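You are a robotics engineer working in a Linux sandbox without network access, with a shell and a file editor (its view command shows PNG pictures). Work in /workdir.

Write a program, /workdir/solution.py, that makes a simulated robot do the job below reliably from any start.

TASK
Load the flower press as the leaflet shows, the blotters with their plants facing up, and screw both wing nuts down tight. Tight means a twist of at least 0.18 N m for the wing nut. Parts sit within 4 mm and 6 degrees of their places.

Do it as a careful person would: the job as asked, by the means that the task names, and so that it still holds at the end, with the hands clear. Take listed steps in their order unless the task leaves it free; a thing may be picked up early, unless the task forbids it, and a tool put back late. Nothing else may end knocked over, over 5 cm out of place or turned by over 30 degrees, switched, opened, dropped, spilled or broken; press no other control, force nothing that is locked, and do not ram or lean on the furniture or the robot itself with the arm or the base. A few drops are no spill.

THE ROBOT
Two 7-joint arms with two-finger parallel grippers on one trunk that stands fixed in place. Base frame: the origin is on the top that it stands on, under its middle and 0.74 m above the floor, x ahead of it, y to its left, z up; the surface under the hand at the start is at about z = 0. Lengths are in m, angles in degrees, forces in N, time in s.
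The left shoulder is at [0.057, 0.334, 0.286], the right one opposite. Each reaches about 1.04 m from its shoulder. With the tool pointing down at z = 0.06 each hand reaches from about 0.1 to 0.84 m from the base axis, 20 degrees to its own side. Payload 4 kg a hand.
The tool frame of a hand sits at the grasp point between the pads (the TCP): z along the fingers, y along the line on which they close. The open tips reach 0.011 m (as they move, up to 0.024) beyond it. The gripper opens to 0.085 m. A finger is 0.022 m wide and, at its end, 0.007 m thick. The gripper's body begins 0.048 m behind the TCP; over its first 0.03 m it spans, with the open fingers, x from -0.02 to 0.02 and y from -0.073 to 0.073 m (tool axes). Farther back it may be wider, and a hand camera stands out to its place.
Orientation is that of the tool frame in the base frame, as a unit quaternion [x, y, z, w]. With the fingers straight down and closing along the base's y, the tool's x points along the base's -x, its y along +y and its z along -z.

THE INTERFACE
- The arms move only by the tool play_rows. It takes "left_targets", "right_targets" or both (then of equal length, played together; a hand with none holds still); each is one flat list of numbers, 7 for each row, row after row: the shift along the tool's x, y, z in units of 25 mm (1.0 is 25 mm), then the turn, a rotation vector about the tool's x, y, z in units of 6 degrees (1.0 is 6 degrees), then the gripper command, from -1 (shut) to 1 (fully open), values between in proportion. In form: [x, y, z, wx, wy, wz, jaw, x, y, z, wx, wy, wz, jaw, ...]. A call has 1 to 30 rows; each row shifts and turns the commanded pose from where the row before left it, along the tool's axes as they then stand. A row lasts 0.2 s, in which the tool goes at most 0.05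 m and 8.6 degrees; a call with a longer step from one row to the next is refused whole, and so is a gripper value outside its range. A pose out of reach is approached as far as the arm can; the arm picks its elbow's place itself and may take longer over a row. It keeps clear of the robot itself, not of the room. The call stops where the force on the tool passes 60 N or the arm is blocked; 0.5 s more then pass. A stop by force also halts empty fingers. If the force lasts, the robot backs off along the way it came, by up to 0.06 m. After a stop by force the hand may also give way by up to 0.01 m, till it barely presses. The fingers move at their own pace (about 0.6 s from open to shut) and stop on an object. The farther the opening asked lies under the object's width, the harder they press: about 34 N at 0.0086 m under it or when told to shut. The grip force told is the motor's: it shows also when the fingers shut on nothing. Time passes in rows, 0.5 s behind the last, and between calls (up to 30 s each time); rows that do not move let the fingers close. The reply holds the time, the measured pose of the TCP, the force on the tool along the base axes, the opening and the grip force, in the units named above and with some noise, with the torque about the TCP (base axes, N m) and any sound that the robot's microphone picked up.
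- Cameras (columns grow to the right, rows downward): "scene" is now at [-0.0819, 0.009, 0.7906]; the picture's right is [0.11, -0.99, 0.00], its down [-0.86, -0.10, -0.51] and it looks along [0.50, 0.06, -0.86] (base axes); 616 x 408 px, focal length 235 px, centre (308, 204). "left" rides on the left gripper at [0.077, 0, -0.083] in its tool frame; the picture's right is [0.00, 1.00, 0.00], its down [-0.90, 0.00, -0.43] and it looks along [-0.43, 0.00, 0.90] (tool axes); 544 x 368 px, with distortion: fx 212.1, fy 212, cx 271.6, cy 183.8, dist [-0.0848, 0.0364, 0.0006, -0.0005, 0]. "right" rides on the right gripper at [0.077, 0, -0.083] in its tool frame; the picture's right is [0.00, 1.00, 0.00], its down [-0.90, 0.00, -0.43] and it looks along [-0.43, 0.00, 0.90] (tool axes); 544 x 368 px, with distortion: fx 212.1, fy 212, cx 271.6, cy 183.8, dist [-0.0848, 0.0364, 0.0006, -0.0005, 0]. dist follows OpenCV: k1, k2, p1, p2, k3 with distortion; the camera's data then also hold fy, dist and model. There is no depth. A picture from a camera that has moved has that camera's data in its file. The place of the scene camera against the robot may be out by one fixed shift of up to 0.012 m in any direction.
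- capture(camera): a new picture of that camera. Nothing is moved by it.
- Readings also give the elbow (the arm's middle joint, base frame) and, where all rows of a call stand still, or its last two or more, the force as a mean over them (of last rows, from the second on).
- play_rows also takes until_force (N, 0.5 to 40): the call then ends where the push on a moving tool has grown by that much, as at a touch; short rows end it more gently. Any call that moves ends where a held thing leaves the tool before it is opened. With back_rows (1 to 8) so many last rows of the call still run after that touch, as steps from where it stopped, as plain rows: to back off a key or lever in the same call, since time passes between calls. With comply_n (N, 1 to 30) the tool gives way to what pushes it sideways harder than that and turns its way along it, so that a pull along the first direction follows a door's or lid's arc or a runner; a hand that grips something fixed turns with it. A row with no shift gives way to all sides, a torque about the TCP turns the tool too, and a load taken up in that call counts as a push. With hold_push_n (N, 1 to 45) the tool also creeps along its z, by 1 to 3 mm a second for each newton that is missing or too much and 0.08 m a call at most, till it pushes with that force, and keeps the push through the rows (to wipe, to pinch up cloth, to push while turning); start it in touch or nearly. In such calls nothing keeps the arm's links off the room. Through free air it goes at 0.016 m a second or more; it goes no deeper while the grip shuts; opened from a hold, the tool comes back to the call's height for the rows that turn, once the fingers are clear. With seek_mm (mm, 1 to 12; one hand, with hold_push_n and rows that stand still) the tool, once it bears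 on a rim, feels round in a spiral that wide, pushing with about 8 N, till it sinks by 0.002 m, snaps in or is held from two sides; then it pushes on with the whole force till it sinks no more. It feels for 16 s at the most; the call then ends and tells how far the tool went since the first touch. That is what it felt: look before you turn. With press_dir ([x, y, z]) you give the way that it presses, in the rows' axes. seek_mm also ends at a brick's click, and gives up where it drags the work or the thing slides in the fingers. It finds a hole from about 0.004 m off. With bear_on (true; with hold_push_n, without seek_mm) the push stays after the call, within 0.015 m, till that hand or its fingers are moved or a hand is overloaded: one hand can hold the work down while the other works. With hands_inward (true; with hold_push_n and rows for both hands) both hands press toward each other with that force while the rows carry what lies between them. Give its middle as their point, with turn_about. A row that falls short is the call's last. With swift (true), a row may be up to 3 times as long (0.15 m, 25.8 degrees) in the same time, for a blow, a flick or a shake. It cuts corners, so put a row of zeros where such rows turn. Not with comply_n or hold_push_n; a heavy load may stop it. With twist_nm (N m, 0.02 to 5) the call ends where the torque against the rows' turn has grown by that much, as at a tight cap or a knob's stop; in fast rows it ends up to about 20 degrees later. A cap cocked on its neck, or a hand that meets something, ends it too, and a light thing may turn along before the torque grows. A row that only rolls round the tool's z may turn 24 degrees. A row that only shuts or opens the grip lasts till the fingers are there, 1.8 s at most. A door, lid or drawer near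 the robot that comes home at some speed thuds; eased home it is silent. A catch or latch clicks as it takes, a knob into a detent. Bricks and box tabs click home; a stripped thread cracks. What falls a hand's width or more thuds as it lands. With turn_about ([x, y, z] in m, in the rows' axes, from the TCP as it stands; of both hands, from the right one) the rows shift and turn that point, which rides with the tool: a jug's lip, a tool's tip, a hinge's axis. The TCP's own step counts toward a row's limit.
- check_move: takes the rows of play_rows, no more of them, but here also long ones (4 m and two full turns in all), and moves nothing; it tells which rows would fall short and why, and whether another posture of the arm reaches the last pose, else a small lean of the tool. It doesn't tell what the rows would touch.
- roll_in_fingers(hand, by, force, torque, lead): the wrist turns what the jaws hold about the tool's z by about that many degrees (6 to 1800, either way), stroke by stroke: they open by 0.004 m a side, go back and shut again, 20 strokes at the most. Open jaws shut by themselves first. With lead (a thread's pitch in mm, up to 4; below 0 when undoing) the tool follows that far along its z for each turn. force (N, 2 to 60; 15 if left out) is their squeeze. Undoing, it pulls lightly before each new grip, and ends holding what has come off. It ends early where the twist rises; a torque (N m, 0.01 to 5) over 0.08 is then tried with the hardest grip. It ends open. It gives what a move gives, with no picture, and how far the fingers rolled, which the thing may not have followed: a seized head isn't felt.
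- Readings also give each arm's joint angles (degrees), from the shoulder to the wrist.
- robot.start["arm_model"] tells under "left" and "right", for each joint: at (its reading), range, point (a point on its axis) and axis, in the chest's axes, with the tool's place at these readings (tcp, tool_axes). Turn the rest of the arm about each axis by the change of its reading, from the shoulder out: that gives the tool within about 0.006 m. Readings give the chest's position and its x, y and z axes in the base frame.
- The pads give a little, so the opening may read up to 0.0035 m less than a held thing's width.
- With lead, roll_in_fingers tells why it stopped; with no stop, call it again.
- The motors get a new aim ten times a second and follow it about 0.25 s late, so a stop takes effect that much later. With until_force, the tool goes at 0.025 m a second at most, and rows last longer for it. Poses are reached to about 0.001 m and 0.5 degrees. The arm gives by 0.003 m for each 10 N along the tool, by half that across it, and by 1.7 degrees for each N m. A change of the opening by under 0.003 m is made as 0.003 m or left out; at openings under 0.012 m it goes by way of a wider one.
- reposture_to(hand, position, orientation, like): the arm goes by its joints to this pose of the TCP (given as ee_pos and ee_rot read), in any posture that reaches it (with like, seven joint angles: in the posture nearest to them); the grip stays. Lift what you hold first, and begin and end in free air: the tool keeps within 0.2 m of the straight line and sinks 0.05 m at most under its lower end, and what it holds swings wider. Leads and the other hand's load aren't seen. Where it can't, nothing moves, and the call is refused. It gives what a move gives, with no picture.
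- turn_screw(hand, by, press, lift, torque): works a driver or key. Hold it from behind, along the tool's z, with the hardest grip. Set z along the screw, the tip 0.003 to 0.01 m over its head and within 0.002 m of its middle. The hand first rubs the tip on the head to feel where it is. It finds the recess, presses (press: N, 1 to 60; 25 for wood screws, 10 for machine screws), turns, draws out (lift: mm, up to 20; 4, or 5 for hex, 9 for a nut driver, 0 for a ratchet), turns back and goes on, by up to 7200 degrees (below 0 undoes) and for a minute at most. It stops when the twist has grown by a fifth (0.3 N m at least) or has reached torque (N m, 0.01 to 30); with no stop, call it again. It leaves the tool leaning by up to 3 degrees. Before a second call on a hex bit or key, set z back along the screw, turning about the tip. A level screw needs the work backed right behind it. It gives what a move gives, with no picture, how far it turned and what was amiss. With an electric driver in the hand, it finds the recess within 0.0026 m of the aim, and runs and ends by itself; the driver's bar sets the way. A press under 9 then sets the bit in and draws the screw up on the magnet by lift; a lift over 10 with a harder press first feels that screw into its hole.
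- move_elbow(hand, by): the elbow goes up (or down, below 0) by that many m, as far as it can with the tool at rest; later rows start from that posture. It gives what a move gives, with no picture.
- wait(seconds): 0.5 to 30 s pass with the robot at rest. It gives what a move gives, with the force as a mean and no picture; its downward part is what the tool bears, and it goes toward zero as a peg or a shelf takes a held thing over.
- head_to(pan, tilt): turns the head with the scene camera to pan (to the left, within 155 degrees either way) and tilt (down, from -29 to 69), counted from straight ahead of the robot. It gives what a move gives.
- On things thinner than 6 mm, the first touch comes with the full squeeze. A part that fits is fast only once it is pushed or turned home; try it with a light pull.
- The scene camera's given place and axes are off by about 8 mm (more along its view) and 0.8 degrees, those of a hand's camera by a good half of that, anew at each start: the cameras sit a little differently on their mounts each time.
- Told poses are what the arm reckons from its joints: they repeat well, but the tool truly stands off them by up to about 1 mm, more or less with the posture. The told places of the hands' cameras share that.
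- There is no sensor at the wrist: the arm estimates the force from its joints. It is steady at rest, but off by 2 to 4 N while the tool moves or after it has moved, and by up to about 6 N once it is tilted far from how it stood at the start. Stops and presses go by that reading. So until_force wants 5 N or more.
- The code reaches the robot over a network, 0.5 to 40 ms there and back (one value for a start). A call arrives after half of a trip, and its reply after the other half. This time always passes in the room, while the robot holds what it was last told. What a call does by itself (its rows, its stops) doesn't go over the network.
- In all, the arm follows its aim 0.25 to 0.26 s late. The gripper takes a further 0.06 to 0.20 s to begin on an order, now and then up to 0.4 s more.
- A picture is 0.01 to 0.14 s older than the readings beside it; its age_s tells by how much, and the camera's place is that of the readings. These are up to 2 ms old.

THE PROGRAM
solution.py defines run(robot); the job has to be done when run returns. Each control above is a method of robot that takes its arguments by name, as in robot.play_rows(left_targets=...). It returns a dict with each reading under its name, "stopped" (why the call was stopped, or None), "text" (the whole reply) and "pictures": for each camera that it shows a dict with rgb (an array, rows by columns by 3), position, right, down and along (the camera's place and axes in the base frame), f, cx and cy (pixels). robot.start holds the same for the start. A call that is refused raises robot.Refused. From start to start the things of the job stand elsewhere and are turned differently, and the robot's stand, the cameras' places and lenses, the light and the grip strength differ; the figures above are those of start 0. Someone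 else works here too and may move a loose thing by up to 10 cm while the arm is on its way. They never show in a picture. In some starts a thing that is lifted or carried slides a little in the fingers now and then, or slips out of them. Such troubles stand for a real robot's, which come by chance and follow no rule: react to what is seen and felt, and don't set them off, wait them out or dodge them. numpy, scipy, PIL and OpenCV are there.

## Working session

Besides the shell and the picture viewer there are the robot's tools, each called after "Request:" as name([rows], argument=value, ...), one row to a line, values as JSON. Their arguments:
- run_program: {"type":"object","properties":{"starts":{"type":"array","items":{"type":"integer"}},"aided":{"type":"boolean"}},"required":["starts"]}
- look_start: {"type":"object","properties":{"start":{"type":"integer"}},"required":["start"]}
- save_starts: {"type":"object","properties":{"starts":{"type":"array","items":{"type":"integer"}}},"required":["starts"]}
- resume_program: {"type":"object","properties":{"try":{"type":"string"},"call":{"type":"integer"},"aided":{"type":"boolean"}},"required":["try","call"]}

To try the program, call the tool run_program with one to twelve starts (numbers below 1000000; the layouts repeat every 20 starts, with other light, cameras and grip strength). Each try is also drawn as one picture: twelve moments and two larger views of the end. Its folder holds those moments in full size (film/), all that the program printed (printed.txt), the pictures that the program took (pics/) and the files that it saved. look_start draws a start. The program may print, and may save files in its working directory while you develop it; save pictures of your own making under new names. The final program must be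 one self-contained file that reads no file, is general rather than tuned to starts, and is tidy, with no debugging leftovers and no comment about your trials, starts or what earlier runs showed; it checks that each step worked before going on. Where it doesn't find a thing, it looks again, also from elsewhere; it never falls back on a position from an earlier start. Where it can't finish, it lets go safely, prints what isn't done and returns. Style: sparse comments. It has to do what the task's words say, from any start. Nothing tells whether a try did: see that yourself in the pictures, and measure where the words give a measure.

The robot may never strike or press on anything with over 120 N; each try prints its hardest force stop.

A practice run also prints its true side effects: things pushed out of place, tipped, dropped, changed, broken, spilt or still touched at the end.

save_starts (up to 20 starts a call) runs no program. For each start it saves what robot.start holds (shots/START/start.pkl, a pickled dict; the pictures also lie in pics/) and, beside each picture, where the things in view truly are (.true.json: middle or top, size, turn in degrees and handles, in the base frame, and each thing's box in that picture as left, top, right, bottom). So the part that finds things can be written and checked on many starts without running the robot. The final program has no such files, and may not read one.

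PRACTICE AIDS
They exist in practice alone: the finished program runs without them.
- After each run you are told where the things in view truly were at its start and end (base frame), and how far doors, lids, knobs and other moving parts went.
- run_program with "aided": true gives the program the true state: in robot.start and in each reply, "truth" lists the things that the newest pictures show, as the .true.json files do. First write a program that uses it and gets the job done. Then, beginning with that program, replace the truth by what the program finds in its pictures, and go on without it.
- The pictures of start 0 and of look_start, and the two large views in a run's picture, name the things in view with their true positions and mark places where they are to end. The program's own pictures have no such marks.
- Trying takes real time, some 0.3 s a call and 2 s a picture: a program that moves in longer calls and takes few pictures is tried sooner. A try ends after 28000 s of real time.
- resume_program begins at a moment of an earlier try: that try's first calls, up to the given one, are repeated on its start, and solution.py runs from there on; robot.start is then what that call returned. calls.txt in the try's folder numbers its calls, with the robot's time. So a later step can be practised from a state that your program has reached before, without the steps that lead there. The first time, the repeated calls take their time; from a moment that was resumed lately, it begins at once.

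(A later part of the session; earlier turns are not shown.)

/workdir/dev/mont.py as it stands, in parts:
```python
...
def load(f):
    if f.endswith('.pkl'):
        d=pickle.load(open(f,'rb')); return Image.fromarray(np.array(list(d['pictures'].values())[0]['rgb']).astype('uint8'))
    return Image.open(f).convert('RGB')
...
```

View /tmp/a.png

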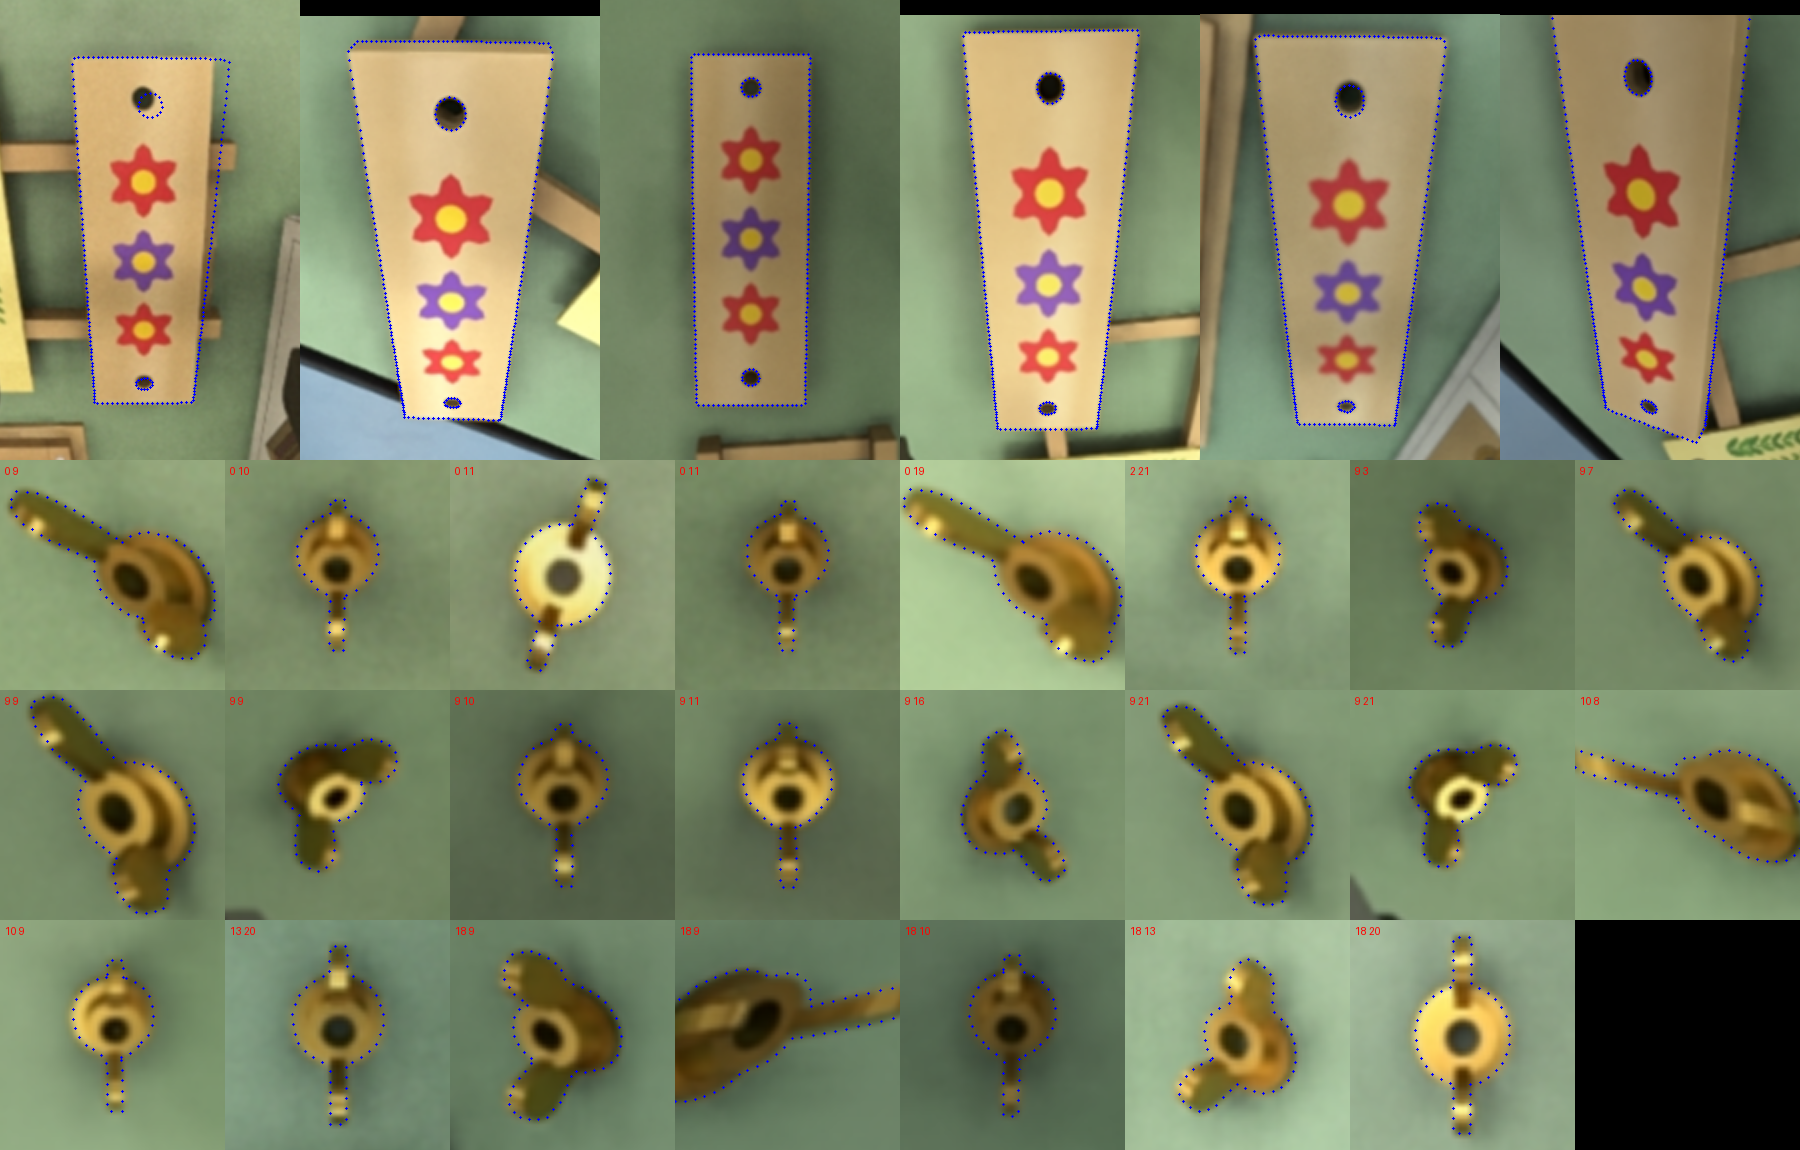

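```bash
cd /workdir && tail -c 3800 runs/008_start5/printed.txt; echo ------; sed -n '/^def run/,$p' runs/008_start5/solution.py; echo -----; tail -c 1500 runs/007_start5/printed.txt; python3 - <<'EOF'
import pickle
for s in range(20):
    d=pickle.load(open(f'shots/{s}/start.pkl','rb')); print(s,d['left_joint angles'],d['right_joint angles'],d['head pan, tilt'])
EOF
```

```text
71 F [2.6, -1.8, 0.4] 0.0123 17.1 
s3 tool 3.2 cmd 2.8 nut 27.0 0.047 base -90.0 0 Mz 0.64 F [1.5, -0.9, 1.9] 0.0129 16.3 
s4 tool -0.6 cmd -1.2 nut 24.0 0.047 base -90.0 0 Mz 0.77 F [-0.1, -1.7, -1.7] 0.0132 17.0 
s5 tool -4.9 cmd -5.2 nut 21.0 0.047 base -90.0 0 Mz 0.78 F [2.5, -1.3, 0.1] 0.0135 19.0 
s6 tool -8.7 cmd -9.2 nut 17.0 0.047 base -90.0 0 Mz 0.82 F [-0.6, -1.9, 1.2] 0.0135 19.4 
s7 tool -12.6 cmd -13.2 nut 14.0 0.047 base -90.0 0 Mz 0.92 F [1.6, -0.5, 1.3] 0.0141 20.7 
s8 tool -16.7 cmd -17.2 nut 11.0 0.047 base -90.0 0 Mz 1.05 F [3.3, -0.4, 1.9] 0.0144 21.3 
s9 tool -20.3 cmd -21.2 nut 7.0 0.047 base -90.0 0 Mz 1.04 F [2.8, -2.8, 1.1] 0.0144 22.1 
s10 tool -24.2 cmd -25.2 nut 4.0 0.047 base -90.0 0 Mz 1.09 F [2.8, -2.7, 2.1] 0.0147 23.2 
s11 tool -28.2 cmd -29.2 nut 0.0 0.047 base -90.0 0 Mz 1.06 F [1.4, -1.2, 1.7] 0.0147 24.2 
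s12 tool -32.4 cmd -33.2 nut -3.0 0.047 base -90.0 0 Mz 1.02 F [4.3, -1.4, -0.9] 0.0153 24.7 
s13 tool -36.0 cmd -37.2 nut -6.0 0.047 base -90.0 0 Mz 1.3 F [2.1, -1.4, -0.8] 0.0156 25.9 
s14 tool -39.8 cmd -41.2 nut -10.0 0.047 base -90.0 0 Mz 1.36 F [1.3, -1.7, 1.3] 0.0156 26.7 
s15 tool -44.4 cmd -45.2 nut -13.0 0.047 base -90.0 0 Mz 1.28 F [3.3, -0.9, -0.7] 0.0165 25.6 
s16 tool -47.6 cmd -49.2 nut -16.0 0.047 base -90.0 0 Mz 1.44 F [1.6, -1.4, 1.3] 0.0165 26.7 
s17 tool -51.8 cmd -53.2 nut -20.0 0.047 base -90.0 0 Mz 1.44 F [3.0, -1.3, 0.4] 0.0168 28.3 
s18 tool -55.9 cmd -57.2 nut -23.0 0.047 base -90.0 0 Mz 1.25 F [0.5, -4.2, 0.0] 0.0168 28.5 
s19 tool -59.6 cmd -61.2 nut -26.0 0.047 base -90.0 0 Mz 1.44 F [0.0, -2.2, 1.2] 0.0171 39.5 
s20 tool -63.4 cmd -65.2 nut -30.0 0.047 base -90.0 0 Mz 1.62 F [0.3, -3.4, -0.4] 0.0171 39.6 
s21 tool -67.4 cmd -69.2 nut -34.0 0.047 base -90.0 0 Mz 1.53 F [0.8, -3.7, -0.6] 0.0171 40.1 
s22 tool -71.4 cmd -73.2 nut -38.0 0.047 base -90.0 0 Mz 1.57 F [-0.2, -3.7, 1.7] 0.0171 40.4 
s23 tool -75.2 cmd -77.2 nut -42.0 0.047 base -90.0 0 Mz 1.63 F [0.9, -1.8, 1.5] 0.0171 39.3 
s24 tool -79.2 cmd -81.2 nut -46.0 0.047 base -90.0 0 Mz 1.65 F [3.6, -1.5, 0.1] 0.0171 40.3 
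s25 tool -83.4 cmd -85.2 nut -50.0 0.047 base -90.0 0 Mz 1.73 F [1.8, -1.7, 1.5] 0.0171 39.7 
s26 tool -86.8 cmd -89.2 nut -53.0 0.047 base -90.0 0 Mz 1.75 F [-0.7, -4.4, 0.8] 0.0171 39.7 
s27 tool -90.9 cmd -93.2 nut -57.0 0.047 base -90.0 0 Mz 1.88 F [3.1, -3.7, 0.2] 0.0177 39.9 
s28 tool -94.8 cmd -97.2 nut -61.0 0.047 base -90.0 0 Mz 1.84 F [0.8, -2.5, 0.1] 0.0177 40.0 
s29 tool -98.8 cmd -101.2 nut -64.0 0.047 base -90.0 0 Mz 1.96 F [1.6, -2.2, 0.4] 0.018 39.7 
s30 tool -102.6 cmd -105.2 nut -67.0 0.047 base -90.0 0 Mz 1.94 F [2.7, -0.5, 2.0] 0.0183 39.8 
s31 tool -106.5 cmd -109.2 nut -70.0 0.047 base -90.0 0 Mz 2.16 F [1.3, -0.2, 0.5] 0.0189 40.2 
s32 tool -110.6 cmd -113.2 nut -73.0 0.047 base -90.0 0 Mz 2.24 F [2.7, 0.5, 1.3] 0.0195 39.8 
s33 tool -114.5 cmd -117.2 nut -77.0 0.047 base -90.0 0 Mz 2.09 F [3.5, -0.5, 0.3] 0.0195 39.6 
s34 tool -118.4 cmd -121.2 nut -80.0 0.047 base -90.0 0 Mz 2.17 F [1.7, -1.2, 2.7] 0.0204 40.0 
s35 tool -122.2 cmd -125.2 nut -83.0 0.047 base -90.0 0 Mz 2.24 F [0.6, -3.1, 0.8] 0.0204 39.3 
s36 tool -126.0 cmd -129.2 nut -86.0 0.047 base -90.0 0 Mz 2.26 F [2.3, 0.7, 0.9] 0.0207 40.0 
s37 tool -130.2 cmd -133.2 nut -90.0 0.047 base -90.0 0 Mz 2.35 F [4.0, -0.3, 1.8] 0.0213 39.8 
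s38 tool -133.9 cmd -137.2 nut -93.0 0.047 base -90.0 0 Mz 2.46 F [0.9, 0.2, 1.1] 0.0216 40.2 
s39 tool -137.9 cmd -141.2 nut -97.0 0.047 base -90.0 1 Mz 2.44 F [4.3, -3.3, 1.0] 0.0219 40.2 
s40 tool -141.7 cmd -145.2 nut -100.0 0.047 base -90.0 1 Mz 2.36 F [4.6, 0.6, -0.4] 0.0225 40.0 
s41 tool -145.6 cmd -149.2 nut -103.0 0.047 base -90.0 1 Mz 2.57 F [3.0, -2.6, -0.2] 0.0228 39.5 
s42 tool -149.4 cmd -153.2 nut -107.0 0.047 base -90.0 1 Mz 2.56 F [4.0, -1.9, 1.7] 0.0228 39.5 
------
def run(robot):
    a = A(robot, 'left'); a.jaw = 0.009/.085*2-1
    def T(n):
        r = a.cap(n)
        t = [t for t in r['truth'] if t['name'] == 'wing nut' and t['centre'][2] > .02][0]; b = [t for t in r['truth'] if 'bottom' in t['name']][0]
        R = a.pose()[1]; s = a.st
        print(n, 'tool %.1f' % np.degrees(np.arctan2(R[1, 0], R[0, 0])), 'cmd %.1f' % np.degrees(np.arctan2(a.R[1, 0], a.R[0, 0])), 'nut', t['yaw'], t['foot_top_z'][0], 'base', b['yaw'], b['tilt'], 'Mz', s['left_moment'][2], 'F', s['left_wrist_force'], s['left_finger_gap'], s['left_gripper_force'], [l for l in s['text'].split('\n') if not l.startswith(('left', 'right', 'chest', 'head', 't:'))] or '')
    a.grip(0.044); a.go([0.33, 0.08, 0.074]); a.play([[0, 0, 0, 0, 0, -3, a.jaw]] * 10); a.grip(0.009)
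    for k in range(45):
        a.play([[0, 0, 0, 0, 0, .3333, a.jaw]] * 2); T('s%d' % k)
        if a.st['left_finger_gap'] > .024 or a.st['left_joint angles'][6] > 155: break
    a.wait()
-----
 
s5 tool 18.5 cmd 18.5 nut -141.0 0.047 base -90.0 0 Mz 0.26 F [-0.9, -2.9, 1.5] 0.0117 10.5 
s6 tool 6.5 cmd 6.5 nut -153.0 0.047 base -90.0 0 Mz 0.35 F [1.7, 0.3, 1.4] 0.0117 11.2 
s7 tool -5.5 cmd -5.5 nut -165.0 0.047 base -90.0 0 Mz 0.32 F [-0.5, -0.6, 0.7] 0.0117 11.0 
s8 tool -17.6 cmd -17.5 nut -177.0 0.047 base -90.0 0 Mz 0.19 F [2.9, -0.4, 1.3] 0.0117 10.8 
s9 tool -29.7 cmd -29.5 nut 171.0 0.047 base -90.0 0 Mz 0.29 F [1.1, -0.3, 1.2] 0.0117 10.8 
s10 tool -41.9 cmd -41.5 nut 159.0 0.047 base -90.0 0 Mz 0.37 F [0.9, -0.3, 0.3] 0.0117 10.7 
s11 tool -53.4 cmd -53.5 nut 148.0 0.047 base -90.0 0 Mz 0.29 F [1.6, 0.6, 1.0] 0.0117 11.0 
s12 tool -65.6 cmd -65.5 nut 135.0 0.047 base -90.0 0 Mz 0.28 F [0.8, -0.2, 0.2] 0.0117 10.8 
s13 tool -77.7 cmd -77.5 nut 123.0 0.047 base -90.0 0 Mz 0.23 F [1.4, -2.0, -0.4] 0.0117 11.2 
s14 tool -89.8 cmd -89.5 nut 111.0 0.047 base -90.0 0 Mz 0.3 F [1.0, 1.7, 0.3] 0.0117 11.3 
s15 tool -101.8 cmd -101.5 nut 99.0 0.047 base -90.0 0 Mz 0.4 F [1.1, -0.9, 0.7] 0.0117 10.8 
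s16 tool -113.4 cmd -113.5 nut 88.0 0.047 base -90.0 0 Mz 0.44 F [-0.3, -0.4, 1.0] 0.0117 10.9 
s17 tool -125.4 cmd -125.5 nut 76.0 0.047 base -90.0 0 Mz 0.35 F [-0.1, -4.0, 2.9] 0.0117 11.0 
s18 tool -137.5 cmd -137.5 nut 64.0 0.047 base -90.0 0 Mz 0.42 F [0.9, -1.0, 1.5] 0.012 11.3 
s19 tool -149.3 cmd -149.5 nut 53.0 0.047 base -90.0 0 Mz 0.68 F [3.0, 0.9, 2.2] 0.012 11.8 
s20 tool -161.1 cmd -161.5 nut 42.0 0.047 base -90.0 0 Mz 0.56 F [3.8, -2.6, 0.0] 0.0123 11.4 
0 [-38.9, 21.6, 3.3, 81.8, -1.2, 76.7, -137.8] [46.5, 22.0, 0.1, 83.9, -0.1, 74.1, 133.7] [6.5, 59.5]
1 [114.2, -39.1, 74.3, 96.5, 37.6, 94.6, 139.5] [41.6, 18.4, -3.9, 81.1, 1.1, 80.5, 134.5] [25.9, 56.7]
2 [23.9, 10.6, -16.4, 88.6, 3.0, 81.3, 139.5] [-15.3, 16.2, -48.7, 88.5, 12.3, 80.6, 145.6] [-4.9, 65.6]
3 [-8.5, 28.9, 35.5, 84.8, -17.2, 71.8, -133.9] [41.7, 18.9, -3.7, 84.0, 1.2, 77.0, 134.6] [6.9, 61.2]
4 [19.8, 22.3, -19.4, 72.5, 7.3, 86.4, 141.7] [-43.9, 33.3, -83.4, 86.6, 33.1, 89.2, 141.3] [-3.3, 65.4]
5 [7.3, 21.5, -31.0, 84.5, 11.2, 77.1, 140.9] [-44.2, 34.8, -84.5, 88.0, 34.6, 88.5, 139.8] [10.7, 62.2]
6 [-66.3, 22.4, -5.0, 80.5, 2.0, 77.2, -118.8] [20.5, 26.9, -21.5, 80.9, 9.8, 74.1, 137.2] [12.0, 59.1]
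7 [-43.0, 29.9, -69.5, 80.4, 27.8, 88.3, 155.4] [11.1, 35.9, -30.0, 68.8, 17.2, 79.6, 140.7] [17.7, 57.7]
8 [27.1, 13.0, 61.5, 90.3, -11.4, 83.4, -144.9] [47.9, 22.2, 0.0, 72.6, -0.1, 85.2, 132.0] [18.7, 57.9]
9 [-2.4, 31.6, 39.7, 77.7, -20.1, 77.7, -137.9] [46.8, 21.3, 0.1, 78.4, 0.0, 80.3, 133.3] [11.7, 58.9]
10 [-60.8, 23.9, 17.6, 80.9, -7.2, 76.3, -101.3] [49.1, 38.1, 4.8, 55.0, -2.9, 86.9, 134.8] [48.4, 62.5]
11 [37.6, 26.9, 68.9, 91.0, -25.4, 79.7, -146.2] [10.2, 25.5, -29.9, 89.3, 13.2, 68.8, 137.5] [11.5, 67.7]
12 [-11.1, 19.3, -49.8, 83.9, 14.7, 83.6, 141.3] [-43.9, 41.6, -86.7, 95.9, 41.9, 83.4, 132.4] [13.3, 68.8]
13 [117.7, -33.7, 81.6, 92.5, 33.4, 92.4, 143.9] [37.9, 16.9, -6.9, 83.8, 2.0, 79.4, 135.2] [16.1, 59.2]
14 [-26.7, 25.3, 22.7, 79.1, -9.7, 77.5, -130.5] [46.4, 28.0, -6.2, 82.0, 3.1, 70.1, 127.2] [26.7, 47.3]
15 [-20.6, 18.5, 25.5, 77.3, -7.8, 85.9, -134.5] [50.1, 24.3, 1.2, 75.0, -0.5, 80.6, 131.1] [35.3, 56.1]
16 [-5.6, 20.6, 34.1, 76.9, -11.4, 85.9, -141.1] [48.1, 22.4, -0.2, 72.7, 0.0, 84.9, 131.8] [38.1, 50.9]
17 [11.5, 20.9, -26.7, 79.8, 9.3, 81.5, 142.0] [-29.5, 26.8, -54.6, 95.3, 23.0, 70.0, 149.8] [4.0, 53.4]
18 [7.0, 22.2, -30.7, 88.6, 11.8, 72.3, 140.6] [-27.5, 27.4, -53.5, 94.7, 23.2, 69.8, 148.9] [16.8, 56.4]
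19 [11.0, 23.6, -28.3, 86.0, 11.5, 73.3, 139.3] [-10.7, 18.6, -45.5, 92.2, 13.7, 74.8, 143.1] [1.1, 63.4]
```

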